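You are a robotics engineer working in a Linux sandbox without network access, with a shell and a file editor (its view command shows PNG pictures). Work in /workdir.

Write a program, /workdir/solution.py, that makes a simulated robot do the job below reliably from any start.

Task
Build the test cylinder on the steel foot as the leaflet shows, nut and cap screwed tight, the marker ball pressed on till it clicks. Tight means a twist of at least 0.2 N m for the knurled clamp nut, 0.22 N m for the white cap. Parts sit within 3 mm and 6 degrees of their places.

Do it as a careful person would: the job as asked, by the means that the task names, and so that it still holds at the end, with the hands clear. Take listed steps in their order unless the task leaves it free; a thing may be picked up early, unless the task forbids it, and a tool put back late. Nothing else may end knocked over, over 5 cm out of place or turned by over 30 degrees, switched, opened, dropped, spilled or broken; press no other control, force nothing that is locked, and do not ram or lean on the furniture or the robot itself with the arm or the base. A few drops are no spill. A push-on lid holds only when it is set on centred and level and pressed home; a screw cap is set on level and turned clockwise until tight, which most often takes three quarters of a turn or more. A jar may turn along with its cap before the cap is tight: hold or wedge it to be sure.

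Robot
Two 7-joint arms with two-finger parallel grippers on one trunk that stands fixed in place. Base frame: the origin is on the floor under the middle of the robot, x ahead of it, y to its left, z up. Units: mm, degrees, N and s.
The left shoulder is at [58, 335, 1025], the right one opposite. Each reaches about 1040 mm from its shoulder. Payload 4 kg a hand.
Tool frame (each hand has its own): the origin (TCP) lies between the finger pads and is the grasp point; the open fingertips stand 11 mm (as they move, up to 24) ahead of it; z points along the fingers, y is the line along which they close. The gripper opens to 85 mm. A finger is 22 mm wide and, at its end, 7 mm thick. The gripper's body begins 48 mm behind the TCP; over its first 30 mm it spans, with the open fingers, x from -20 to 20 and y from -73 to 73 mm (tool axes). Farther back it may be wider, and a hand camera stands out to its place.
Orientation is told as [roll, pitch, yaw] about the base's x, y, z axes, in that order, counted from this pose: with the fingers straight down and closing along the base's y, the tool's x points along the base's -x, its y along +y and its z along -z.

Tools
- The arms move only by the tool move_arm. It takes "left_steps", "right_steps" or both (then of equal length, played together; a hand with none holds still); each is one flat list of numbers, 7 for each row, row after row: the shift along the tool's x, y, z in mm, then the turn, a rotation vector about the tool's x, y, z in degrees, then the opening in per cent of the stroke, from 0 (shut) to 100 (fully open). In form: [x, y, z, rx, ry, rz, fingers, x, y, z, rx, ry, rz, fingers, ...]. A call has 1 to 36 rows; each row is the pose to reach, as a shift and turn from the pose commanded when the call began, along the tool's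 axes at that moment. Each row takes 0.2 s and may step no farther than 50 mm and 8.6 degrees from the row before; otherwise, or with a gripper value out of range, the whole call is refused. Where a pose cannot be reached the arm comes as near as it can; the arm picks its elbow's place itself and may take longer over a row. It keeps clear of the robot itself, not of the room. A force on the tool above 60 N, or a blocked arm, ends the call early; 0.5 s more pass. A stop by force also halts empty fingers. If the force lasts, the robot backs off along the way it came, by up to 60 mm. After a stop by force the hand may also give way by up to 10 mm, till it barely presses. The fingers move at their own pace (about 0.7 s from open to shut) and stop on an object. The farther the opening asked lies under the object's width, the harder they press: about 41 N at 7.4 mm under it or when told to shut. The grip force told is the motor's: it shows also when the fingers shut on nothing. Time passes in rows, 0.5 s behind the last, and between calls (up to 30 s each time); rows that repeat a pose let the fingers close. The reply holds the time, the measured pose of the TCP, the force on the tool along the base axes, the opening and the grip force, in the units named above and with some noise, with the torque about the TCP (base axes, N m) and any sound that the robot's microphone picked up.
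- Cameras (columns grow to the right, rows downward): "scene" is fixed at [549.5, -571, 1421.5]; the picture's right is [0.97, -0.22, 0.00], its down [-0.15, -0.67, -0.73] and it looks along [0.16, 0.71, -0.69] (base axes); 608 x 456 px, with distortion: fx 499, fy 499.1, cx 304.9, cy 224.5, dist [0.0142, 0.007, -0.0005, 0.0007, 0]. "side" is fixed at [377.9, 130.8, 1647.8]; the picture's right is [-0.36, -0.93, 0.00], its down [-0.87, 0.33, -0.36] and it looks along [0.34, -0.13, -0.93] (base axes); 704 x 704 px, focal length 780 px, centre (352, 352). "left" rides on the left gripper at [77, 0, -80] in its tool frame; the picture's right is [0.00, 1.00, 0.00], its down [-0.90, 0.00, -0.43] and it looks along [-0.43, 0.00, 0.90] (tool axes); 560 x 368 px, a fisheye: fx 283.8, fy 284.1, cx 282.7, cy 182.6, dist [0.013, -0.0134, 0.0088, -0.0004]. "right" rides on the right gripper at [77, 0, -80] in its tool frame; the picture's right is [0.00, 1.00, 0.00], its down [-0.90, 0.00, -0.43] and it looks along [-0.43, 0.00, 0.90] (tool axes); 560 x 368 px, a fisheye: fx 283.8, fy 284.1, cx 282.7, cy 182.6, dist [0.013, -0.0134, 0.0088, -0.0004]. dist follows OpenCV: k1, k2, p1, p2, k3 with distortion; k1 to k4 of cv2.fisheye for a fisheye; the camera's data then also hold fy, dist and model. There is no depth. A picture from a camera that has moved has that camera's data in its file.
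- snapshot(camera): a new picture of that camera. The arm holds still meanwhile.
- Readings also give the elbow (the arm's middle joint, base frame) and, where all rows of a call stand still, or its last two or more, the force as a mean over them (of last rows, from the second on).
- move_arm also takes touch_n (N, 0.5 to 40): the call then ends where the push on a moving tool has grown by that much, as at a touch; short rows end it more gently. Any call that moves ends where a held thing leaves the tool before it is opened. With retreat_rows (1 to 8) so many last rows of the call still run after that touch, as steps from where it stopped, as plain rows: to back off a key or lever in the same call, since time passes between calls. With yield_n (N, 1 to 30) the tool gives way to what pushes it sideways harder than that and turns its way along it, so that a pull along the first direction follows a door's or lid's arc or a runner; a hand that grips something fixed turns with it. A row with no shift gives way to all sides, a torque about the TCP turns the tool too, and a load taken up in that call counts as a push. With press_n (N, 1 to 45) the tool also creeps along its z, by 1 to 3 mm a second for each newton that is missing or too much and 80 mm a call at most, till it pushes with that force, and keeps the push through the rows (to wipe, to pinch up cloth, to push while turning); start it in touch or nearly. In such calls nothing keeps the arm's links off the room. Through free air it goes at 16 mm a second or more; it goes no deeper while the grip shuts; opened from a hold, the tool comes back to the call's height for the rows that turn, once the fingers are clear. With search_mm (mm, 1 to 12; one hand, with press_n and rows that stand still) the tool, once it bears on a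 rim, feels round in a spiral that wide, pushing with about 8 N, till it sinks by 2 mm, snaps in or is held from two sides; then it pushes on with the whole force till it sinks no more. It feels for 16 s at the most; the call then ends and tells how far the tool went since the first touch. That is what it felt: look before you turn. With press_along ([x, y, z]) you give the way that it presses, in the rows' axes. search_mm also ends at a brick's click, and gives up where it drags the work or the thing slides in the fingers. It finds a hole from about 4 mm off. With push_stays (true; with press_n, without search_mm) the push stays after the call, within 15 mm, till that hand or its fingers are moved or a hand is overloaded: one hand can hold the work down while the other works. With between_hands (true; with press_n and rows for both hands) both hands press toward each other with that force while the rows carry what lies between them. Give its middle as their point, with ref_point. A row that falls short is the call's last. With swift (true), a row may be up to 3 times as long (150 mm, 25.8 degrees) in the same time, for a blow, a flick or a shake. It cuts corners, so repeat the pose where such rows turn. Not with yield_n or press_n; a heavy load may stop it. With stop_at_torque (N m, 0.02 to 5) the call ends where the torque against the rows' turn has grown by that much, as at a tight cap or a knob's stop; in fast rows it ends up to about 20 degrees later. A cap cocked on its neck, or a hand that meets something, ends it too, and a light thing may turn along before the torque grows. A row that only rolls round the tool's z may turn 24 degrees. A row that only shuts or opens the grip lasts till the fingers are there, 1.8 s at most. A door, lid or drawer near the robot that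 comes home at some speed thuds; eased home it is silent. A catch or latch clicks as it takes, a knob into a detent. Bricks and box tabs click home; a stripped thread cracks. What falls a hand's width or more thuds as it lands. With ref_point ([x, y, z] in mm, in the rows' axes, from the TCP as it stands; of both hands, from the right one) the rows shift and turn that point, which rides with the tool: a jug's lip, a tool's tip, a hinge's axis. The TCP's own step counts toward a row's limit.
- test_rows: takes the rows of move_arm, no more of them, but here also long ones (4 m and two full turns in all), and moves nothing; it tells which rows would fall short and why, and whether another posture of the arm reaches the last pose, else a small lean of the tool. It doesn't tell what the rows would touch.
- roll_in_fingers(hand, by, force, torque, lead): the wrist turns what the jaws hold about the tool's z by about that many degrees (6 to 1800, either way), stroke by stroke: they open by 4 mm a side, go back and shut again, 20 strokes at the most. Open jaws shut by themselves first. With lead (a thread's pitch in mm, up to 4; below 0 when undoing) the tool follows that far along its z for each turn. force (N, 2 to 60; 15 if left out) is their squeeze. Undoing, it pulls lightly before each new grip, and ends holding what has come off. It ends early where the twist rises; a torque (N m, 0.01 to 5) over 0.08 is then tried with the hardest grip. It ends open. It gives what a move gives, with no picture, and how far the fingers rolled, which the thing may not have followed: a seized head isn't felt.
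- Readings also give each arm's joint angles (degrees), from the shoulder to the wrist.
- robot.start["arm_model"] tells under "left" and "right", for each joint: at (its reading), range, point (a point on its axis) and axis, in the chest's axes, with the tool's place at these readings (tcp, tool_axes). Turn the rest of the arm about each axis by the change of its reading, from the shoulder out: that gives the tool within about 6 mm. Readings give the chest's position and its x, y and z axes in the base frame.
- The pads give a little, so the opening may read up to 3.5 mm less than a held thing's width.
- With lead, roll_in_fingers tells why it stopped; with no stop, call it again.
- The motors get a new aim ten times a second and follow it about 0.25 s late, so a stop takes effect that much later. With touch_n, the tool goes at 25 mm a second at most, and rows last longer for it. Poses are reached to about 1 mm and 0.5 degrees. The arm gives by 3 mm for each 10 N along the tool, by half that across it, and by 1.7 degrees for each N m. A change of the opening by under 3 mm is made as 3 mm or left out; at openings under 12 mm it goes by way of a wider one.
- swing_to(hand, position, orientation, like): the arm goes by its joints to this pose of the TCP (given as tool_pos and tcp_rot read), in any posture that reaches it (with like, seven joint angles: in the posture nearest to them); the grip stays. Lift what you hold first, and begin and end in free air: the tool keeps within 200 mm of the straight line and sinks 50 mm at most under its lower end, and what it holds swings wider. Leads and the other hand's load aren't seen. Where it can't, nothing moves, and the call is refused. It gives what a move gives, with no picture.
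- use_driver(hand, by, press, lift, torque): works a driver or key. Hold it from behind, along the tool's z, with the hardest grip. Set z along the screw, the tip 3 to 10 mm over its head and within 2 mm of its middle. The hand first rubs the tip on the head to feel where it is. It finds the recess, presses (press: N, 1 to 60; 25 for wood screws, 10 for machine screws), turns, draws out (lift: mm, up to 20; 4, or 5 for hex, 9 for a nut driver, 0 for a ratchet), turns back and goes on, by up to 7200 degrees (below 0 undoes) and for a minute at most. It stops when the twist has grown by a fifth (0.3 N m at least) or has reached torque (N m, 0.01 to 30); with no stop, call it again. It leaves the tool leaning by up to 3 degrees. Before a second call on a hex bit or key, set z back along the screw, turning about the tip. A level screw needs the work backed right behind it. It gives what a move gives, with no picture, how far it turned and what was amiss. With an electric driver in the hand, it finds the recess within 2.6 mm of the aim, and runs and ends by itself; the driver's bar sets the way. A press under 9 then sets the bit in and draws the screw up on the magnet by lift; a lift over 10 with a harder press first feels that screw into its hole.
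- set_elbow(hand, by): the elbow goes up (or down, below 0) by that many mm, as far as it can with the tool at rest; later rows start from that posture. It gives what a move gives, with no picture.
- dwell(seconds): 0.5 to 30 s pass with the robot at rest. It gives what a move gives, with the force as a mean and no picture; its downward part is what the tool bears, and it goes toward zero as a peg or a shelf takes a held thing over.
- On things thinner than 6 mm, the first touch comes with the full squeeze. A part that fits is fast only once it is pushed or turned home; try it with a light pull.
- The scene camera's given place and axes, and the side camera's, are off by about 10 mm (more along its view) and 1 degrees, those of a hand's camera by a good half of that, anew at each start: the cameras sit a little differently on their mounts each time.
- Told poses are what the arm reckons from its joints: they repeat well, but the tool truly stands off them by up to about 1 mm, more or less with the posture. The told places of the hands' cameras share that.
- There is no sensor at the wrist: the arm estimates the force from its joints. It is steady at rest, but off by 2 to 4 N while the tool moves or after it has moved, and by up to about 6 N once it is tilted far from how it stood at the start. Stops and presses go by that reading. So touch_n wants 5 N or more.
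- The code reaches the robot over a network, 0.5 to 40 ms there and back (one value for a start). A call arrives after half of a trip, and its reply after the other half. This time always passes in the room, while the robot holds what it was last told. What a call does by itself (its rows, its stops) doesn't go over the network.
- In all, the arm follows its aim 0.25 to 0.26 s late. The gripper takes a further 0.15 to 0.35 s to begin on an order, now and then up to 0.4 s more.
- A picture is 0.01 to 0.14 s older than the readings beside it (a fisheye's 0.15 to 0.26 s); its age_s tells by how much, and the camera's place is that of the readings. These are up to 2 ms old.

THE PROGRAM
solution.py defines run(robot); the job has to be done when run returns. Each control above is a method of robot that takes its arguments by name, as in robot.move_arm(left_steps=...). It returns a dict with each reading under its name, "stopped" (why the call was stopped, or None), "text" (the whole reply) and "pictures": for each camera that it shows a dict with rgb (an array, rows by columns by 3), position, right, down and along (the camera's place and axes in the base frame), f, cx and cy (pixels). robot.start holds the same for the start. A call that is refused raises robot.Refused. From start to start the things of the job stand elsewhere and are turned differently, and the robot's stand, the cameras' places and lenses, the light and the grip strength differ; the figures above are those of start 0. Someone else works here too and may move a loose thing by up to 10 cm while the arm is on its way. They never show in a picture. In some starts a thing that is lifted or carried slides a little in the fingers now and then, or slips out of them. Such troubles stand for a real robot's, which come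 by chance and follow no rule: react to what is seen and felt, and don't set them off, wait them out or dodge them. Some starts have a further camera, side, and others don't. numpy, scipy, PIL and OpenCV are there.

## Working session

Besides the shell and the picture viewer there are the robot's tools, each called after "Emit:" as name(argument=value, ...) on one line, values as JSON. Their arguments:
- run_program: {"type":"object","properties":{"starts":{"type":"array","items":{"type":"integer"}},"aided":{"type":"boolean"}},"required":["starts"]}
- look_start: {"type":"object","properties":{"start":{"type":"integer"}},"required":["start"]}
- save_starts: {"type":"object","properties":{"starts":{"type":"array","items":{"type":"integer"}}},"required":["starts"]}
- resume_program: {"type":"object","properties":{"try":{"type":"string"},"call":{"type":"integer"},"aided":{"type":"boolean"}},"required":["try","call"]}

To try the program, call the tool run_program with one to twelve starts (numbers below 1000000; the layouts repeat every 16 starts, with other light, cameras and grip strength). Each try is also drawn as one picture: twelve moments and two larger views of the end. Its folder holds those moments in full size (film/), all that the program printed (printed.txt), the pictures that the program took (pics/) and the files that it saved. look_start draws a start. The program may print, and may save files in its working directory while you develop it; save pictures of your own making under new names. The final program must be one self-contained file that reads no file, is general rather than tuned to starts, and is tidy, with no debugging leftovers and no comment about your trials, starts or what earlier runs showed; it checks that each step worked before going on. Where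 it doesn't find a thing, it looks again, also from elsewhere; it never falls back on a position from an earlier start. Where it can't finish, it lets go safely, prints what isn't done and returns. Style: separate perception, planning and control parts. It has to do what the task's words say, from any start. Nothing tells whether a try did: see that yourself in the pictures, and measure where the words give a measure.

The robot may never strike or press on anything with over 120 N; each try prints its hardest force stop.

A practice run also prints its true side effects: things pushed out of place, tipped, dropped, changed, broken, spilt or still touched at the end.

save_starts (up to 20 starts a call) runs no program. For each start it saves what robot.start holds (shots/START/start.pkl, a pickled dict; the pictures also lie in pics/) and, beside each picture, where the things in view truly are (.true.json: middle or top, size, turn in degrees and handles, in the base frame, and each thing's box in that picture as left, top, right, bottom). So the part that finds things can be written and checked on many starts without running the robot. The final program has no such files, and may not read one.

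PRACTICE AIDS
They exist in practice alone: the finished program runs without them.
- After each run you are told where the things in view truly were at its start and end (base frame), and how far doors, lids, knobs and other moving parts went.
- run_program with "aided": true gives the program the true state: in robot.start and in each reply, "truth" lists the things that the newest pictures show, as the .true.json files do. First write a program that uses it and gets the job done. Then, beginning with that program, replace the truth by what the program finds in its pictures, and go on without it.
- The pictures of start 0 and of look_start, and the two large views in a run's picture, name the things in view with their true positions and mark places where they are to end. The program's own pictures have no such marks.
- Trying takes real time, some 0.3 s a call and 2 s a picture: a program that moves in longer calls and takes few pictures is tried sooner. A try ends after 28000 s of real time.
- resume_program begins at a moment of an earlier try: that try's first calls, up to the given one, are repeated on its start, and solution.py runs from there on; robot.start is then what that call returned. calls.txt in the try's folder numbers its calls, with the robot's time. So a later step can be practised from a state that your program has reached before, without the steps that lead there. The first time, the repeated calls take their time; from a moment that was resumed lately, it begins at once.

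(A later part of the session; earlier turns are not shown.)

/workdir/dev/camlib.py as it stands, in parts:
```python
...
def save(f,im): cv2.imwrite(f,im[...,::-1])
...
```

Emit:
run_program(starts=[100,101,102,103,104,105,106,107])

```text
start 100: the program ran to its end; ended at 635 s after 352 calls; force stops 0; side effects: none; picture: runs/025_start100/film.png
truly, at the start (base frame, mm): steel foot middle [560.0, 176.0, 817.0], turned -35.0 degrees; brass weight middle [658.0, -102.0, 747.0], turned -65.0 degrees; white spacer middle [540.0, -383.0, 750.0], turned -128.0 degrees; red damper middle [656.0, 86.0, 747.0], turned -90.0 degrees; blue logger middle [859.0, 101.0, 750.0], turned 179.0 degrees; black spacer middle [590.0, 295.0, 747.0], turned 80.0 degrees; brass weight middle [782.0, -227.0, 747.0], turned 75.0 degrees; wooden sleeve middle [783.0, 34.0, 808.0], turned -128.0 degrees; knurled clamp nut middle [609.0, -170.0, 747.0], turned -15.0 degrees; white cap middle [715.0, 243.0, 755.0], turned -120.0 degrees; marker ball middle [647.0, 4.0, 752.0], turned -71.0 degrees
truly, at the end (base frame, mm): steel foot middle [560.0, 177.0, 817.0], turned -34.0 degrees; brass weight middle [559.0, 177.0, 773.0], turned -42.0 degrees; red damper middle [560.0, 177.0, 808.0], turned -125.0 degrees; blue logger middle [559.0, 177.0, 825.0], turned 180.0 degrees; black spacer middle [559.0, 177.0, 842.0], turned 51.0 degrees; brass weight middle [560.0, 177.0, 857.0], turned 62.0 degrees; wooden sleeve middle [559.0, 177.0, 826.0], turned -109.0 degrees; knurled clamp nut middle [560.0, 177.0, 872.0], turned -51.0 degrees; white cap middle [560.0, 177.0, 902.0], turned -178.0 degrees; marker ball middle [560.0, 177.0, 927.0], turned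 -132.0 degrees; processor module middle [595.0, -655.0, 749.0], turned -90.0 degrees; sensor board middle [580.0, -740.0, 747.0], turned -96.0 degrees
The test cylinder is built.

start 101: the program ran to its end; ended at 613 s after 345 calls; force stops 0; side effects: none; picture: runs/025_start101/film.png
truly, at the start (base frame, mm): steel foot middle [686.0, 59.0, 817.0], turned 101.0 degrees; brass weight middle [688.0, 254.0, 747.0], turned 115.0 degrees; white spacer middle [720.0, -158.0, 750.0], turned 152.0 degrees; red damper middle [613.0, -131.0, 747.0], turned 57.0 degrees; blue logger middle [865.0, 89.0, 750.0], turned 65.0 degrees; black spacer middle [604.0, 326.0, 747.0], turned -138.0 degrees; brass weight middle [684.0, -93.0, 747.0], turned 121.0 degrees; wooden sleeve middle [701.0, -285.0, 808.0], turned 137.0 degrees; knurled clamp nut middle [661.0, 145.0, 747.0], turned -47.0 degrees; white cap middle [838.0, -77.0, 755.0], turned 51.0 degrees; marker ball middle [752.0, -214.0, 752.0], turned 24.0 degrees
truly, at the end (base frame, mm): steel foot middle [687.0, 58.0, 817.0], turned 101.0 degrees; brass weight middle [687.0, 58.0, 773.0], turned 96.0 degrees; white spacer middle [687.0, 58.0, 791.0], turned 149.0 degrees; red damper middle [687.0, 58.0, 808.0], turned 68.0 degrees; blue logger middle [687.0, 58.0, 825.0], turned 51.0 degrees; black spacer middle [687.0, 58.0, 842.0], turned -148.0 degrees; brass weight middle [687.0, 58.0, 857.0], turned 121.0 degrees; wooden sleeve middle [687.0, 58.0, 826.0], turned 165.0 degrees; knurled clamp nut middle [687.0, 58.0, 872.0], turned -102.0 degrees; white cap middle [687.0, 58.0, 902.0], turned 13.0 degrees; marker ball middle [687.0, 58.0, 927.0], turned -151.0 degrees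; processor module middle [595.0, -705.0, 749.0], turned -90.0 degrees; sensor board middle [580.0, -790.0, 747.0], turned -96.0 degrees
The test cylinder is built.

start 102: the program ran to its end; ended at 556 s after 326 calls; force stops 0; side effects: none; picture: runs/025_start102/film.png
truly, at the start (base frame, mm): steel foot middle [586.0, -45.0, 817.0], turned 31.0 degrees; brass weight middle [676.0, 81.0, 747.0], turned 144.0 degrees; white spacer middle [753.0, -211.0, 750.0], turned 66.0 degrees; red damper middle [786.0, 62.0, 747.0], turned 165.0 degrees; blue logger middle [732.0, 149.0, 750.0], turned 9.0 degrees; black spacer middle [690.0, 304.0, 747.0], turned 154.0 degrees; brass weight middle [636.0, 143.0, 747.0], turned 95.0 degrees; wooden sleeve middle [596.0, -150.0, 808.0], turned 144.0 degrees; knurled clamp nut middle [587.0, 257.0, 747.0], turned -22.0 degrees; white cap middle [836.0, 226.0, 755.0], turned -126.0 degrees; marker ball middle [649.0, 223.0, 752.0], turned 42.0 degrees
truly, at the end (base frame, mm): steel foot middle [586.0, -48.0, 817.0], turned 28.0 degrees; brass weight middle [586.0, -48.0, 857.0], turned 124.0 degrees; white spacer middle [586.0, -48.0, 791.0], turned 81.0 degrees; red damper middle [586.0, -48.0, 808.0], turned 148.0 degrees; blue logger middle [587.0, -48.0, 825.0], turned -24.0 degrees; black spacer middle [586.0, -48.0, 842.0], turned 130.0 degrees; brass weight middle [586.0, -48.0, 773.0], turned 67.0 degrees; wooden sleeve middle [587.0, -48.0, 826.0], turned 158.0 degrees; knurled clamp nut middle [586.0, -48.0, 872.0], turned -58.0 degrees; white cap middle [586.0, -48.0, 902.0], turned 153.0 degrees; marker ball middle [586.0, -48.0, 927.0], turned 141.0 degrees; processor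 module middle [595.0, -605.0, 749.0], turned -90.0 degrees; sensor board middle [580.0, -690.0, 747.0], turned -96.0 degrees
The test cylinder is built.

start 103: the program ran to its end; ended at 621 s after 366 calls; force stops 0; side effects: none; picture: runs/025_start103/film.png
truly, at the start (base frame, mm): steel foot middle [668.0, 198.0, 817.0], turned -98.0 degrees; brass weight middle [559.0, 360.0, 747.0], turned -112.0 degrees; white spacer middle [658.0, -135.0, 750.0], turned 122.0 degrees; red damper middle [693.0, -203.0, 747.0], turned -46.0 degrees; blue logger middle [554.0, 25.0, 750.0], turned -7.0 degrees; black spacer middle [758.0, 297.0, 747.0], turned -146.0 degrees; brass weight middle [664.0, 10.0, 747.0], turned 124.0 degrees; wooden sleeve middle [781.0, -101.0, 808.0], turned -134.0 degrees; knurled clamp nut middle [555.0, -57.0, 747.0], turned 166.0 degrees; white cap middle [771.0, -5.0, 755.0], turned 130.0 degrees; marker ball middle [695.0, -319.0, 752.0], turned -33.0 degrees
truly, at the end (base frame, mm): steel foot middle [669.0, 197.0, 817.0], turned -101.0 degrees; brass weight middle [668.0, 196.0, 773.0], turned -130.0 degrees; white spacer middle [668.0, 197.0, 791.0], turned 162.0 degrees; red damper middle [668.0, 197.0, 808.0], turned -23.0 degrees; blue logger middle [668.0, 197.0, 825.0], turned 14.0 degrees; black spacer middle [669.0, 196.0, 842.0], turned -164.0 degrees; brass weight middle [669.0, 196.0, 857.0], turned 130.0 degrees; wooden sleeve middle [669.0, 197.0, 826.0], turned -112.0 degrees; knurled clamp nut middle [669.0, 197.0, 872.0], turned 144.0 degrees; white cap middle [669.0, 197.0, 902.0], turned 98.0 degrees; marker ball middle [669.0, 197.0, 927.0], turned -142.0 degrees; processor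 module middle [595.0, -605.0, 749.0], turned -90.0 degrees; sensor board middle [580.0, -690.0, 747.0], turned -96.0 degrees
red damper: the part slipped from the right hand
white cap: the part slipped from the right hand
The test cylinder is built.

start 104: the program ran to its end; ended at 611 s after 348 calls; force stops 0; side effects: none; picture: runs/025_start104/film.png
truly, at the start (base frame, mm): steel foot middle [601.0, -89.0, 817.0], turned 175.0 degrees; brass weight middle [763.0, 107.0, 747.0], turned 127.0 degrees; white spacer middle [792.0, -63.0, 750.0], turned -157.0 degrees; red damper middle [716.0, 27.0, 747.0], turned 137.0 degrees; blue logger middle [597.0, 37.0, 750.0], turned 155.0 degrees; black spacer middle [732.0, 179.0, 747.0], turned -124.0 degrees; brass weight middle [541.0, -164.0, 747.0], turned -18.0 degrees; wooden sleeve middle [779.0, -170.0, 808.0], turned 79.0 degrees; knurled clamp nut middle [597.0, 117.0, 747.0], turned 128.0 degrees; white cap middle [660.0, 338.0, 755.0], turned 39.0 degrees; marker ball middle [673.0, -162.0, 752.0], turned 63.0 degrees
truly, at the end (base frame, mm): steel foot middle [601.0, -86.0, 817.0], turned 175.0 degrees; brass weight middle [601.0, -87.0, 857.0], turned 99.0 degrees; white spacer middle [601.0, -86.0, 791.0], turned -168.0 degrees; red damper middle [602.0, -86.0, 808.0], turned 127.0 degrees; blue logger middle [602.0, -86.0, 825.0], turned 124.0 degrees; black spacer middle [601.0, -87.0, 842.0], turned -155.0 degrees; brass weight middle [601.0, -86.0, 773.0], turned -9.0 degrees; wooden sleeve middle [601.0, -86.0, 826.0], turned 77.0 degrees; knurled clamp nut middle [601.0, -86.0, 872.0], turned 81.0 degrees; white cap middle [601.0, -86.0, 902.0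], turned -46.0 degrees; marker ball middle [601.0, -86.0, 927.0], turned -73.0 degrees; processor module middle [595.0, -705.0, 749.0], turned -90.0 degrees; sensor board middle [580.0, -790.0, 747.0], turned -96.0 degrees
The test cylinder is built.

start 105: the program ran to its end; ended at 636 s after 349 calls; force stops 0; side effects: none; picture: runs/025_start105/film.png
truly, at the start (base frame, mm): steel foot middle [590.0, 249.0, 817.0], turned 56.0 degrees; brass weight middle [774.0, 22.0, 747.0], turned -158.0 degrees; white spacer middle [603.0, 5.0, 750.0], turned -103.0 degrees; red damper middle [771.0, -202.0, 747.0], turned 113.0 degrees; blue logger middle [706.0, 164.0, 750.0], turned 38.0 degrees; black spacer middle [738.0, -63.0, 747.0], turned -104.0 degrees; brass weight middle [576.0, -197.0, 747.0], turned 67.0 degrees; wooden sleeve middle [850.0, -27.0, 808.0], turned 34.0 degrees; knurled clamp nut middle [700.0, 70.0, 747.0], turned -159.0 degrees; white cap middle [674.0, -33.0, 755.0], turned -21.0 degrees; marker ball middle [588.0, -75.0, 752.0], turned 116.0 degrees
truly, at the end (base frame, mm): steel foot middle [589.0, 249.0, 817.0], turned 59.0 degrees; brass weight middle [590.0, 249.0, 773.0], turned -166.0 degrees; white spacer middle [590.0, 249.0, 791.0], turned -106.0 degrees; red damper middle [590.0, 249.0, 808.0], turned 114.0 degrees; blue logger middle [590.0, 249.0, 825.0], turned 9.0 degrees; black spacer middle [589.0, 249.0, 842.0], turned -112.0 degrees; brass weight middle [590.0, 249.0, 857.0], turned 72.0 degrees; wooden sleeve middle [589.0, 249.0, 826.0], turned 61.0 degrees; knurled clamp nut middle [589.0, 249.0, 872.0], turned 166.0 degrees; white cap middle [589.0, 249.0, 902.0],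 turned 6.0 degrees; marker ball middle [589.0, 249.0, 927.0], turned -136.0 degrees; processor module middle [595.0, -705.0, 749.0], turned -90.0 degrees; sensor board middle [580.0, -790.0, 747.0], turned -96.0 degrees
The test cylinder is built.

start 106: the program ran to its end; ended at 646 s after 345 calls; force stops 0; side effects: none; picture: runs/025_start106/film.png
truly, at the start (base frame, mm): steel foot middle [659.0, -50.0, 817.0], turned -57.0 degrees; brass weight middle [828.0, 373.0, 747.0], turned -65.0 degrees; white spacer middle [621.0, -230.0, 750.0], turned -22.0 degrees; red damper middle [658.0, 39.0, 747.0], turned -70.0 degrees; blue logger middle [596.0, 118.0, 750.0], turned 160.0 degrees; black spacer middle [849.0, 289.0, 747.0], turned -141.0 degrees; brass weight middle [584.0, 20.0, 747.0], turned -72.0 degrees; wooden sleeve middle [746.0, -44.0, 808.0], turned 169.0 degrees; knurled clamp nut middle [720.0, 317.0, 747.0], turned 2.0 degrees; white cap middle [722.0, 212.0, 755.0], turned 150.0 degrees; marker ball middle [631.0, -143.0, 752.0], turned -46.0 degrees
truly, at the end (base frame, mm): steel foot middle [659.0, -48.0, 817.0], turned -64.0 degrees; brass weight middle [659.0, -48.0, 857.0], turned -117.0 degrees; white spacer middle [659.0, -49.0, 791.0], turned -18.0 degrees; red damper middle [660.0, -49.0, 808.0], turned -51.0 degrees; blue logger middle [659.0, -48.0, 825.0], turned 133.0 degrees; black spacer middle [659.0, -48.0, 842.0], turned 167.0 degrees; brass weight middle [659.0, -48.0, 773.0], turned -88.0 degrees; wooden sleeve middle [659.0, -48.0, 826.0], turned 152.0 degrees; knurled clamp nut middle [659.0, -48.0, 872.0], turned -65.0 degrees; white cap middle [659.0, -48.0, 902.0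], turned 80.0 degrees; marker ball middle [659.0, -48.0, 927.0], turned -150.0 degrees; sensor board middle [580.0, -640.0, 747.0], turned -96.0 degrees; processor module middle [595.0, -555.0, 749.0], turned -90.0 degrees
The test cylinder is built.

start 107: the program ran to its end; ended at 635 s after 347 calls; force stops 0; side effects: none; picture: runs/025_start107/film.png
truly, at the start (base frame, mm): steel foot middle [722.0, -134.0, 817.0], turned -98.0 degrees; brass weight middle [681.0, 153.0, 747.0], turned 140.0 degrees; white spacer middle [783.0, -334.0, 750.0], turned -103.0 degrees; red damper middle [570.0, -238.0, 747.0], turned -85.0 degrees; blue logger middle [767.0, 41.0, 750.0], turned -167.0 degrees; black spacer middle [556.0, 296.0, 747.0], turned -43.0 degrees; brass weight middle [653.0, -226.0, 747.0], turned 121.0 degrees; wooden sleeve middle [747.0, -229.0, 808.0], turned -178.0 degrees; knurled clamp nut middle [626.0, -70.0, 747.0], turned -46.0 degrees; white cap middle [765.0, 275.0, 755.0], turned -109.0 degrees; marker ball middle [706.0, 6.0, 752.0], turned -83.0 degrees
truly, at the end (base frame, mm): steel foot middle [722.0, -134.0, 817.0], turned -95.0 degrees; brass weight middle [722.0, -133.0, 773.0], turned 122.0 degrees; white spacer middle [722.0, -134.0, 791.0], turned -85.0 degrees; red damper middle [722.0, -133.0, 808.0], turned -61.0 degrees; blue logger middle [722.0, -133.0, 825.0], turned 172.0 degrees; black spacer middle [723.0, -134.0, 842.0], turned -81.0 degrees; brass weight middle [723.0, -134.0, 857.0], turned 122.0 degrees; wooden sleeve middle [722.0, -134.0, 826.0], turned -170.0 degrees; knurled clamp nut middle [722.0, -134.0, 872.0], turned -95.0 degrees; white cap middle [722.0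, -134.0, 902.0], turned 175.0 degrees; marker ball middle [722.0, -134.0, 927.0], turned 138.0 degrees; processor module middle [595.0, -705.0, 749.0], turned -90.0 degrees; sensor board middle [580.0, -790.0, 747.0], turned -96.0 degrees
The test cylinder is built.
```

View /workdir/runs/025_start100/film.png

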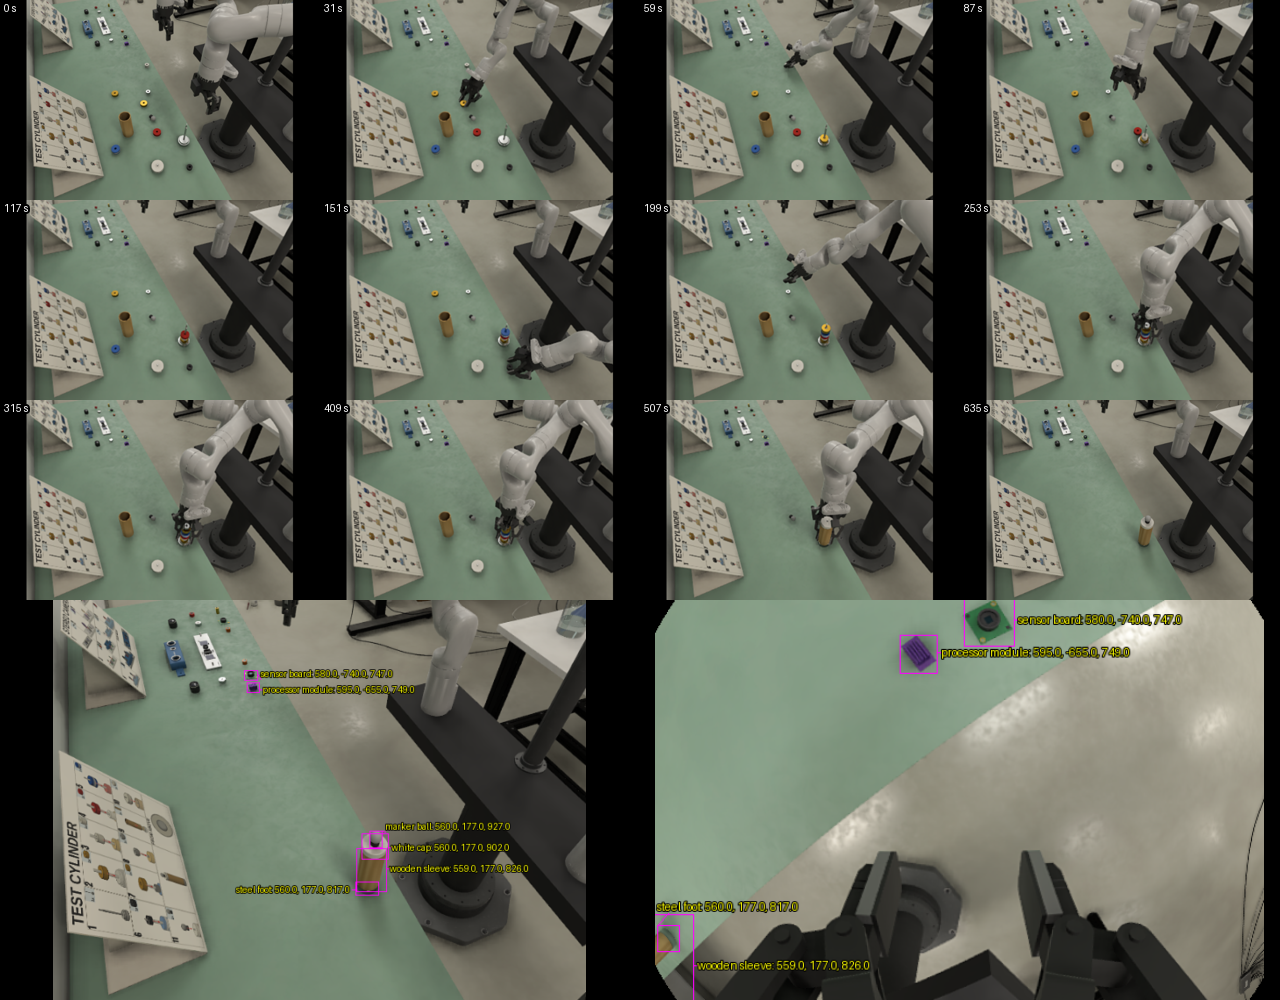

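```bash
cd /workdir; ls runs/025_start100 runs/025_start100/film; ls runs/025_start100/pics | wc -l; ls runs/025_start100/pics | grep png | head -80 | tr '\n' ' '; grep -n -i "snap\b\|snaps\|click\|rose to\|thud" runs/025_start100/calls.txt | cut -c1-250; head -5 runs/025_start100/calls.txt | cut -c1-300
```

```text
runs/025_start100:
calls.txt
film
film.png
pics
printed.txt
solution.py

runs/025_start100/film:
00_0s.png
01_31s.png
02_59s.png
03_87s.png
04_117s.png
05_151s.png
06_199s.png
07_253s.png
08_315s.png
09_409s.png
10_507s.png
11_635s.png
150
000_left.png 000_right.png 000_scene.png 000_side.png 002_left.png 003_right.png 005_left.png 006_right.png 009_left.png 010_right.png 012_left.png 013_right.png 015_left.png 016_right.png 019_left.png 020_right.png 024_right.png 026_right.png 033_right.png 037_right.png 044_right.png 047_right.png 049_right.png 057_right.png 060_right.png 067_right.png 070_right.png 072_right.png 076_right.png 078_right.png 080_right.png 088_right.png 091_right.png 098_right.png 102_left.png 104_left.png 112_left.png 115_left.png 122_left.png 124_left.png 126_left.png 133_left.png 137_left.png 147_left.png 149_left.png 151_left.png 157_left.png 161_left.png 167_left.png 170_left.png 172_left.png 177_left.png 181_left.png 187_left.png 191_right.png 198_left.png 273_right.png 275_right.png 277_right.png 283_right.png 286_right.png 293_right.png 295_right.png 297_right.png 302_right.png 305_right.png 311_right.png 314_right.png 321_left.png 364_right.png 366_right.png 368_right.png 375_right.png 378_right.png 395_right.png 2:2 1.6 s snapshot
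3:3 1.6 s snapshot
5:5 4.8 s snapshot
6:6 4.9 s snapshot
8:8 8.2 s snapshot
9:9 8.3 s snapshot
11:11 10.5 s snapshot
12:12 10.5 s snapshot
14:14 12.3 s snapshot
15:15 12.4 s snapshot
17:17 14.2 s snapshot
18:18 14.2 s snapshot
21:21 25.7 s snapshot
23:23 27.2 s snapshot
29:29 35.0 s snapshot
32:32 38.0 s snapshot
38:38 49.6 s snapshot
40:40 53.4 s snapshot
42:42 54.8 s snapshot
48:48 65.8 s snapshot
51:51 68.6 s snapshot
57:57 79.2 s snapshot
59:59 82.3 s snapshot
61:61 83.8 s snapshot
64:64 87.4 s snapshot
66:66 90.1 s snapshot
68:68 91.5 s snapshot
74:74 99.6 s snapshot
77:77 102.6 s snapshot
83:83 112.2 s snapshot
86:86 121.2 s snapshot
88:88 122.7 s snapshot
94:94 133.6 s snapshot
97:97 136.4 s snapshot
103:103 145.5 s snapshot
105:105 147.3 s snapshot
107:107 148.9 s snapshot
113:113 156.4 s snapshot
116:116 159.2 s snapshot
125:125 169.9 s snapshot
127:127 174.4 s snapshot
129:129 175.7 s snapshot
134:134 185.0 s snapshot
137:137 187.7 s snapshot
143:143 195.1 s snapshot
145:145 199.0 s snapshot
147:147 200.4 s snapshot
152:152 209.4 s snapshot
155:155 212.1 s snapshot
161:161 218.4 s snapshot
164:164 227.0 s snapshot
171:171 237.3 s snapshot
235:235 431.0 s snapshot
237:237 433.6 s snapshot
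239:239 435.0 s snapshot
245:245 444.1 s snapshot
248:248 447.4 s snapshot
254:254 458.5 s snapshot
256:256 461.8 s snapshot
258:258 463.1 s snapshot
263:263 470.7 s snapshot
266:266 473.4 s snapshot
272:272 478.9 s snapshot
274:274 480.7 s snapshot
281:281 491.9 s snapshot
321:321 596.6 s snapshot
323:323 600.0 s snapshot
325:325 601.4 s snapshot
331:331 611.1 s snapshot
334:334 615.0 s snapshot
351:351 630.6 s snapshot
1 1.6 s move_arm
2 1.6 s snapshot
3 1.6 s snapshot
4 4.8 s move_arm
5 4.8 s snapshot
```

View /workdir/runs/025_start100/pics/273_right.png

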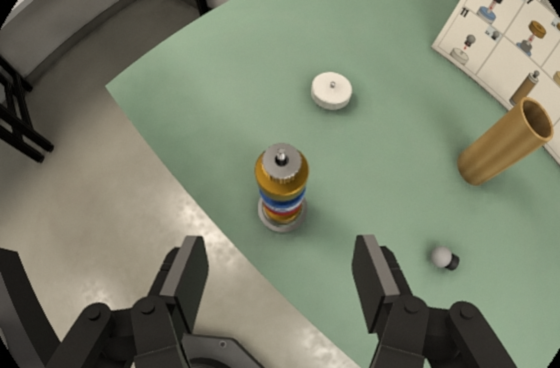

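```bash
cd /workdir; python3 -c "
from PIL import Image
ims=[Image.open(f'runs/025_start100/pics/{n}.png') for n in ('060_right','076_right','098_right','104_left')]
W=Image.new('RGB',(1120,736))
for i,m in enumerate(ims): W.paste(m,((i%2)*560,(i//2)*368))
W.save('/tmp/w100.png')"
```

```text
(no output)
```

View /tmp/w100.png

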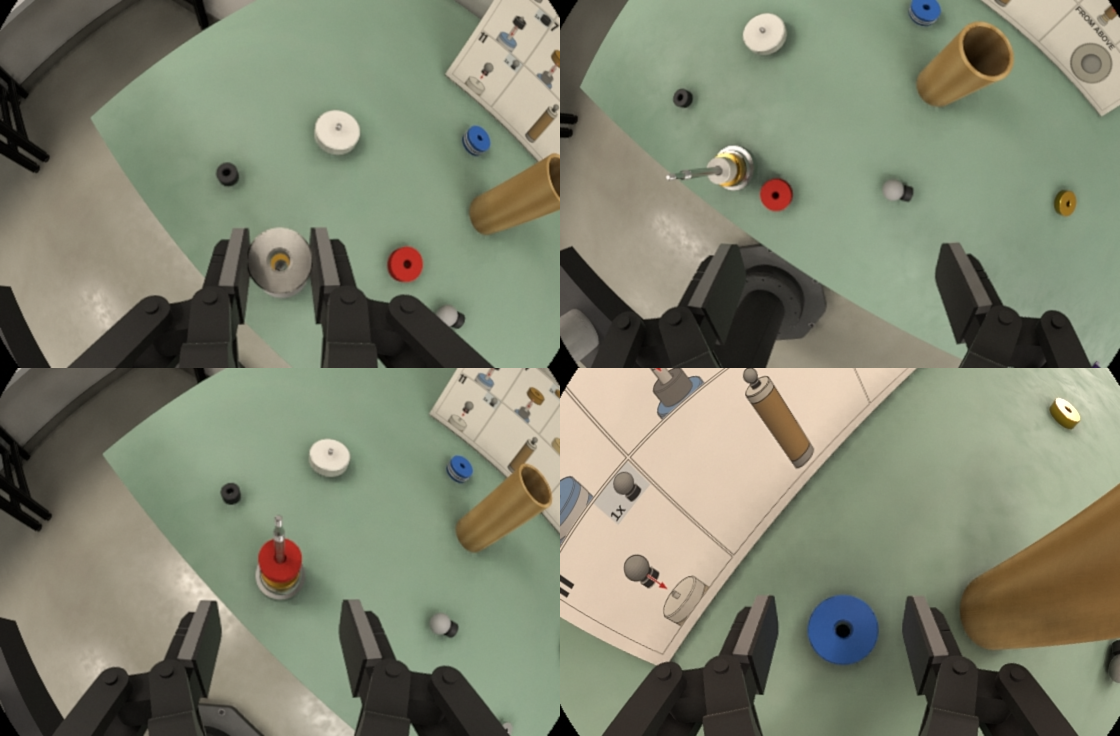

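Emit:
run_program(starts=[108,109,110,111,112,113,114,115])

```text
start 108: the program ran to its end; ended at 618 s after 341 calls; force stops 0; side effects: none; picture: runs/026_start108/film.png
truly, at the start (base frame, mm): steel foot middle [614.0, 54.0, 817.0], turned -94.0 degrees; brass weight middle [661.0, 139.0, 747.0], turned 141.0 degrees; white spacer middle [650.0, -78.0, 750.0], turned -162.0 degrees; red damper middle [814.0, -385.0, 747.0], turned 161.0 degrees; blue logger middle [753.0, 258.0, 750.0], turned 36.0 degrees; black spacer middle [666.0, 273.0, 747.0], turned 167.0 degrees; brass weight middle [750.0, -286.0, 747.0], turned -103.0 degrees; wooden sleeve middle [639.0, -175.0, 808.0], turned -155.0 degrees; knurled clamp nut middle [627.0, 324.0, 747.0], turned 79.0 degrees; white cap middle [714.0, 49.0, 755.0], turned 54.0 degrees; marker ball middle [566.0, 176.0, 752.0], turned -129.0 degrees
truly, at the end (base frame, mm): steel foot middle [612.0, 55.0, 817.0], turned -91.0 degrees; brass weight middle [612.0, 55.0, 773.0], turned 170.0 degrees; white spacer middle [612.0, 55.0, 791.0], turned -153.0 degrees; red damper middle [612.0, 55.0, 808.0], turned -163.0 degrees; blue logger middle [612.0, 55.0, 825.0], turned 22.0 degrees; black spacer middle [612.0, 55.0, 842.0], turned 150.0 degrees; brass weight middle [613.0, 55.0, 857.0], turned -78.0 degrees; wooden sleeve middle [612.0, 55.0, 826.0], turned -136.0 degrees; knurled clamp nut middle [612.0, 55.0, 872.0], turned 21.0 degrees; white cap middle [612.0, 55.0, 902.0], turned -37.0 degrees; marker ball middle [612.0, 55.0, 927.0], turned 134.0 degrees; processor module middle [595.0, -655.0, 749.0], turned -90.0 degrees; sensor board middle [580.0, -740.0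, 747.0], turned -96.0 degrees
The test cylinder is built.

start 109: the program ran to its end; ended at 571 s after 325 calls; force stops 0; side effects: none; picture: runs/026_start109/film.png
truly, at the start (base frame, mm): steel foot middle [562.0, 81.0, 817.0], turned -169.0 degrees; brass weight middle [715.0, 192.0, 747.0], turned 54.0 degrees; white spacer middle [705.0, 66.0, 750.0], turned 159.0 degrees; red damper middle [679.0, -80.0, 747.0], turned -31.0 degrees; blue logger middle [721.0, 273.0, 750.0], turned -54.0 degrees; black spacer middle [780.0, 417.0, 747.0], turned 116.0 degrees; brass weight middle [557.0, -131.0, 747.0], turned 25.0 degrees; wooden sleeve middle [749.0, -107.0, 808.0], turned 88.0 degrees; knurled clamp nut middle [810.0, 104.0, 747.0], turned -123.0 degrees; white cap middle [593.0, 316.0, 755.0], turned 11.0 degrees; marker ball middle [597.0, 248.0, 752.0], turned -12.0 degrees
truly, at the end (base frame, mm): steel foot middle [563.0, 82.0, 817.0], turned -173.0 degrees; brass weight middle [563.0, 82.0, 773.0], turned 35.0 degrees; white spacer middle [563.0, 82.0, 791.0], turned 162.0 degrees; red damper middle [563.0, 82.0, 808.0], turned -12.0 degrees; blue logger middle [563.0, 82.0, 825.0], turned -63.0 degrees; black spacer middle [563.0, 82.0, 842.0], turned 62.0 degrees; brass weight middle [563.0, 82.0, 857.0], turned 18.0 degrees; wooden sleeve middle [562.0, 82.0, 826.0], turned 109.0 degrees; knurled clamp nut middle [563.0, 82.0, 872.0], turned 162.0 degrees; white cap middle [563.0, 82.0, 902.0], turned -98.0 degrees; marker ball middle [563.0, 82.0, 927.0], turned 119.0 degrees; sensor board middle [580.0, -590.0, 747.0], turned -96.0 degrees; processor module middle [595.0, -505.0, 749.0], turned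 -90.0 degrees
The test cylinder is built.

start 110: the program ran to its end; ended at 596 s after 329 calls; force stops 0; side effects: none; picture: runs/026_start110/film.png
truly, at the start (base frame, mm): steel foot middle [633.0, 445.0, 817.0], turned 114.0 degrees; brass weight middle [757.0, 385.0, 747.0], turned -147.0 degrees; white spacer middle [621.0, 129.0, 750.0], turned -133.0 degrees; red damper middle [799.0, 245.0, 747.0], turned -129.0 degrees; blue logger middle [673.0, 192.0, 750.0], turned 77.0 degrees; black spacer middle [605.0, 191.0, 747.0], turned -106.0 degrees; brass weight middle [706.0, -93.0, 747.0], turned 116.0 degrees; wooden sleeve middle [872.0, -28.0, 808.0], turned -2.0 degrees; knurled clamp nut middle [539.0, 80.0, 747.0], turned -77.0 degrees; white cap middle [829.0, 126.0, 755.0], turned -77.0 degrees; marker ball middle [657.0, 268.0, 752.0], turned 102.0 degrees
truly, at the end (base frame, mm): steel foot middle [634.0, 445.0, 817.0], turned 111.0 degrees; brass weight middle [634.0, 445.0, 857.0], turned -148.0 degrees; white spacer middle [634.0, 445.0, 791.0], turned -152.0 degrees; red damper middle [635.0, 445.0, 808.0], turned -109.0 degrees; blue logger middle [634.0, 445.0, 825.0], turned 65.0 degrees; black spacer middle [634.0, 445.0, 842.0], turned -88.0 degrees; brass weight middle [635.0, 445.0, 773.0], turned 164.0 degrees; wooden sleeve middle [634.0, 445.0, 826.0], turned 40.0 degrees; knurled clamp nut middle [634.0, 445.0, 872.0], turned -93.0 degrees; white cap middle [634.0, 445.0, 902.0], turned -90.0 degrees; marker ball middle [634.0, 445.0, 927.0], turned 158.0 degrees; sensor board middle [580.0, -640.0, 747.0], turned -96.0 degrees; processor module middle [595.0, -555.0, 749.0], turned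 -90.0 degrees
The test cylinder is built.

start 111: the program ran to its end; ended at 621 s after 346 calls; force stops 0; side effects: none; picture: runs/026_start111/film.png
truly, at the start (base frame, mm): steel foot middle [551.0, 262.0, 817.0], turned -7.0 degrees; brass weight middle [681.0, 173.0, 747.0], turned 34.0 degrees; white spacer middle [704.0, -21.0, 750.0], turned 17.0 degrees; red damper middle [868.0, -57.0, 747.0], turned -119.0 degrees; blue logger middle [590.0, 392.0, 750.0], turned 34.0 degrees; black spacer middle [690.0, 380.0, 747.0], turned -6.0 degrees; brass weight middle [588.0, 75.0, 747.0], turned 94.0 degrees; wooden sleeve middle [717.0, -115.0, 808.0], turned 73.0 degrees; knurled clamp nut middle [588.0, 184.0, 747.0], turned 122.0 degrees; white cap middle [798.0, 33.0, 755.0], turned 91.0 degrees; marker ball middle [592.0, -68.0, 752.0], turned 172.0 degrees
truly, at the end (base frame, mm): steel foot middle [549.0, 264.0, 817.0], turned -6.0 degrees; brass weight middle [549.0, 264.0, 773.0], turned 42.0 degrees; white spacer middle [549.0, 264.0, 791.0], turned 68.0 degrees; red damper middle [548.0, 264.0, 808.0], turned -62.0 degrees; blue logger middle [548.0, 264.0, 825.0], turned 32.0 degrees; black spacer middle [548.0, 264.0, 842.0], turned -66.0 degrees; brass weight middle [549.0, 264.0, 857.0], turned 62.0 degrees; wooden sleeve middle [548.0, 263.0, 826.0], turned 105.0 degrees; knurled clamp nut middle [549.0, 264.0, 872.0], turned 86.0 degrees; white cap middle [549.0, 264.0, 902.0], turned 73.0 degrees; marker ball middle [549.0, 264.0, 927.0], turned -127.0 degrees; sensor board middle [580.0, -640.0, 747.0], turned -96.0 degrees; processor module middle [595.0, -555.0, 749.0], turned -90.0 degrees
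The test cylinder is built.

start 112: the program ran to its end; ended at 614 s after 343 calls; force stops 0; side effects: none; picture: runs/026_start112/film.png
truly, at the start (base frame, mm): steel foot middle [648.0, 148.0, 817.0], turned 130.0 degrees; brass weight middle [729.0, 7.0, 747.0], turned -65.0 degrees; white spacer middle [660.0, 62.0, 750.0], turned 167.0 degrees; red damper middle [757.0, 97.0, 747.0], turned -140.0 degrees; blue logger middle [631.0, -37.0, 750.0], turned -18.0 degrees; black spacer middle [595.0, 46.0, 747.0], turned -153.0 degrees; brass weight middle [743.0, -109.0, 747.0], turned -175.0 degrees; wooden sleeve middle [885.0, 80.0, 808.0], turned -164.0 degrees; knurled clamp nut middle [670.0, -102.0, 747.0], turned -149.0 degrees; white cap middle [681.0, 273.0, 755.0], turned 77.0 degrees; marker ball middle [655.0, -231.0, 752.0], turned -47.0 degrees
truly, at the end (base frame, mm): steel foot middle [648.0, 147.0, 817.0], turned 129.0 degrees; brass weight middle [648.0, 146.0, 857.0], turned -64.0 degrees; white spacer middle [648.0, 146.0, 791.0], turned 178.0 degrees; red damper middle [648.0, 146.0, 808.0], turned -136.0 degrees; blue logger middle [648.0, 146.0, 825.0], turned -12.0 degrees; black spacer middle [648.0, 146.0, 842.0], turned -157.0 degrees; brass weight middle [648.0, 147.0, 773.0], turned -156.0 degrees; wooden sleeve middle [648.0, 146.0, 826.0], turned -165.0 degrees; knurled clamp nut middle [648.0, 147.0, 872.0], turned -159.0 degrees; white cap middle [648.0, 147.0, 902.0], turned 24.0 degrees; marker ball middle [648.0, 147.0, 927.0], turned -146.0 degrees; processor module middle [595.0, -605.0, 749.0], turned -90.0 degrees; sensor board middle [580.0, -690.0, 747.0], turned -96.0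 degrees
The test cylinder is built.

start 113: the program ran to its end; ended at 672 s after 441 calls; force stops 0; side effects: none; picture: runs/026_start113/film.png
truly, at the start (base frame, mm): steel foot middle [650.0, 67.0, 817.0], turned -101.0 degrees; brass weight middle [605.0, 181.0, 747.0], turned 46.0 degrees; white spacer middle [658.0, -33.0, 750.0], turned -115.0 degrees; red damper middle [703.0, -164.0, 747.0], turned 65.0 degrees; blue logger middle [857.0, 26.0, 750.0], turned 1.0 degrees; black spacer middle [732.0, 295.0, 747.0], turned -46.0 degrees; brass weight middle [618.0, -91.0, 747.0], turned -87.0 degrees; wooden sleeve middle [749.0, -411.0, 808.0], turned -25.0 degrees; knurled clamp nut middle [764.0, 174.0, 747.0], turned -112.0 degrees; white cap middle [601.0, 382.0, 755.0], turned 73.0 degrees; marker ball middle [648.0, 247.0, 752.0], turned 121.0 degrees
truly, at the end (base frame, mm): steel foot middle [652.0, 65.0, 817.0], turned -103.0 degrees; brass weight middle [653.0, 66.0, 773.0], turned 34.0 degrees; white spacer middle [652.0, 66.0, 791.0], turned -119.0 degrees; red damper middle [653.0, 65.0, 808.0], turned 74.0 degrees; blue logger middle [653.0, 65.0, 825.0], turned -6.0 degrees; black spacer middle [653.0, 65.0, 842.0], turned -62.0 degrees; brass weight middle [653.0, 65.0, 857.0], turned -80.0 degrees; wooden sleeve middle [653.0, 66.0, 826.0], turned 15.0 degrees; knurled clamp nut middle [652.0, 65.0, 872.0], turned -180.0 degrees; white cap middle [652.0, 65.0, 902.0], turned -1.0 degrees; marker ball middle [652.0, 65.0, 927.0], turned 138.0 degrees; processor module middle [595.0, -655.0, 749.0], turned -90.0 degrees; sensor board middle [580.0, -740.0, 747.0], turned -96.0 degrees
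marker ball: it doesn't click
The test cylinder is built.

start 114: the program ran to its end; ended at 734 s after 421 calls; force stops 0; side effects: none; picture: runs/026_start114/film.png
truly, at the start (base frame, mm): steel foot middle [674.0, 436.0, 817.0], turned 11.0 degrees; brass weight middle [689.0, 78.0, 747.0], turned -154.0 degrees; white spacer middle [610.0, -18.0, 750.0], turned -69.0 degrees; red damper middle [761.0, 133.0, 747.0], turned -73.0 degrees; blue logger middle [771.0, 324.0, 750.0], turned -57.0 degrees; black spacer middle [745.0, 470.0, 747.0], turned 120.0 degrees; brass weight middle [808.0, 71.0, 747.0], turned -180.0 degrees; wooden sleeve middle [636.0, -172.0, 808.0], turned -177.0 degrees; knurled clamp nut middle [605.0, 74.0, 747.0], turned 177.0 degrees; white cap middle [594.0, 424.0, 755.0], turned 105.0 degrees; marker ball middle [642.0, 158.0, 752.0], turned 155.0 degrees
truly, at the end (base frame, mm): steel foot middle [680.0, 436.0, 817.0], turned 7.0 degrees; brass weight middle [679.0, 436.0, 773.0], turned -159.0 degrees; white spacer middle [679.0, 436.0, 791.0], turned -14.0 degrees; red damper middle [680.0, 436.0, 808.0], turned -40.0 degrees; blue logger middle [680.0, 436.0, 825.0], turned -39.0 degrees; black spacer middle [680.0, 436.0, 842.0], turned -161.0 degrees; brass weight middle [680.0, 436.0, 857.0], turned -147.0 degrees; wooden sleeve middle [679.0, 436.0, 826.0], turned -128.0 degrees; knurled clamp nut middle [680.0, 436.0, 872.0], turned 146.0 degrees; white cap middle [680.0, 436.0, 902.0], turned 4.0 degrees; marker ball middle [680.0, 436.0, 927.0], turned 168.0 degrees; sensor board middle [580.0, -590.0, 747.0], turned -96.0 degrees; processor module middle [595.0, -505.0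, 749.0], turned -90.0 degrees
white spacer: it doesn't go on
The test cylinder is built.

start 115: the program ran to its end; ended at 626 s after 342 calls; force stops 0; side effects: none; picture: runs/026_start115/film.png
truly, at the start (base frame, mm): steel foot middle [591.0, -80.0, 817.0], turned -153.0 degrees; brass weight middle [634.0, 336.0, 747.0], turned -131.0 degrees; white spacer middle [716.0, 181.0, 750.0], turned 46.0 degrees; red damper middle [715.0, -99.0, 747.0], turned 38.0 degrees; blue logger middle [725.0, 348.0, 750.0], turned -170.0 degrees; black spacer middle [764.0, 99.0, 747.0], turned 103.0 degrees; brass weight middle [772.0, -301.0, 747.0], turned -172.0 degrees; wooden sleeve middle [652.0, -229.0, 808.0], turned 174.0 degrees; knurled clamp nut middle [784.0, 166.0, 747.0], turned -179.0 degrees; white cap middle [716.0, 249.0, 755.0], turned 69.0 degrees; marker ball middle [661.0, 36.0, 752.0], turned 104.0 degrees
truly, at the end (base frame, mm): steel foot middle [590.0, -77.0, 817.0], turned -162.0 degrees; brass weight middle [590.0, -77.0, 857.0], turned 172.0 degrees; white spacer middle [590.0, -77.0, 791.0], turned -8.0 degrees; red damper middle [590.0, -77.0, 808.0], turned 30.0 degrees; blue logger middle [590.0, -77.0, 825.0], turned 134.0 degrees; black spacer middle [590.0, -77.0, 842.0], turned 60.0 degrees; brass weight middle [590.0, -76.0, 773.0], turned -167.0 degrees; wooden sleeve middle [590.0, -77.0, 826.0], turned 171.0 degrees; knurled clamp nut middle [590.0, -77.0, 872.0], turned 119.0 degrees; white cap middle [590.0, -77.0, 902.0], turned -14.0 degrees; marker ball middle [590.0, -77.0, 927.0], turned 142.0 degrees; processor module middle [595.0, -605.0, 749.0], turned -90.0 degrees;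 sensor board middle [580.0, -690.0, 747.0], turned -96.0 degrees
The test cylinder is built.
```

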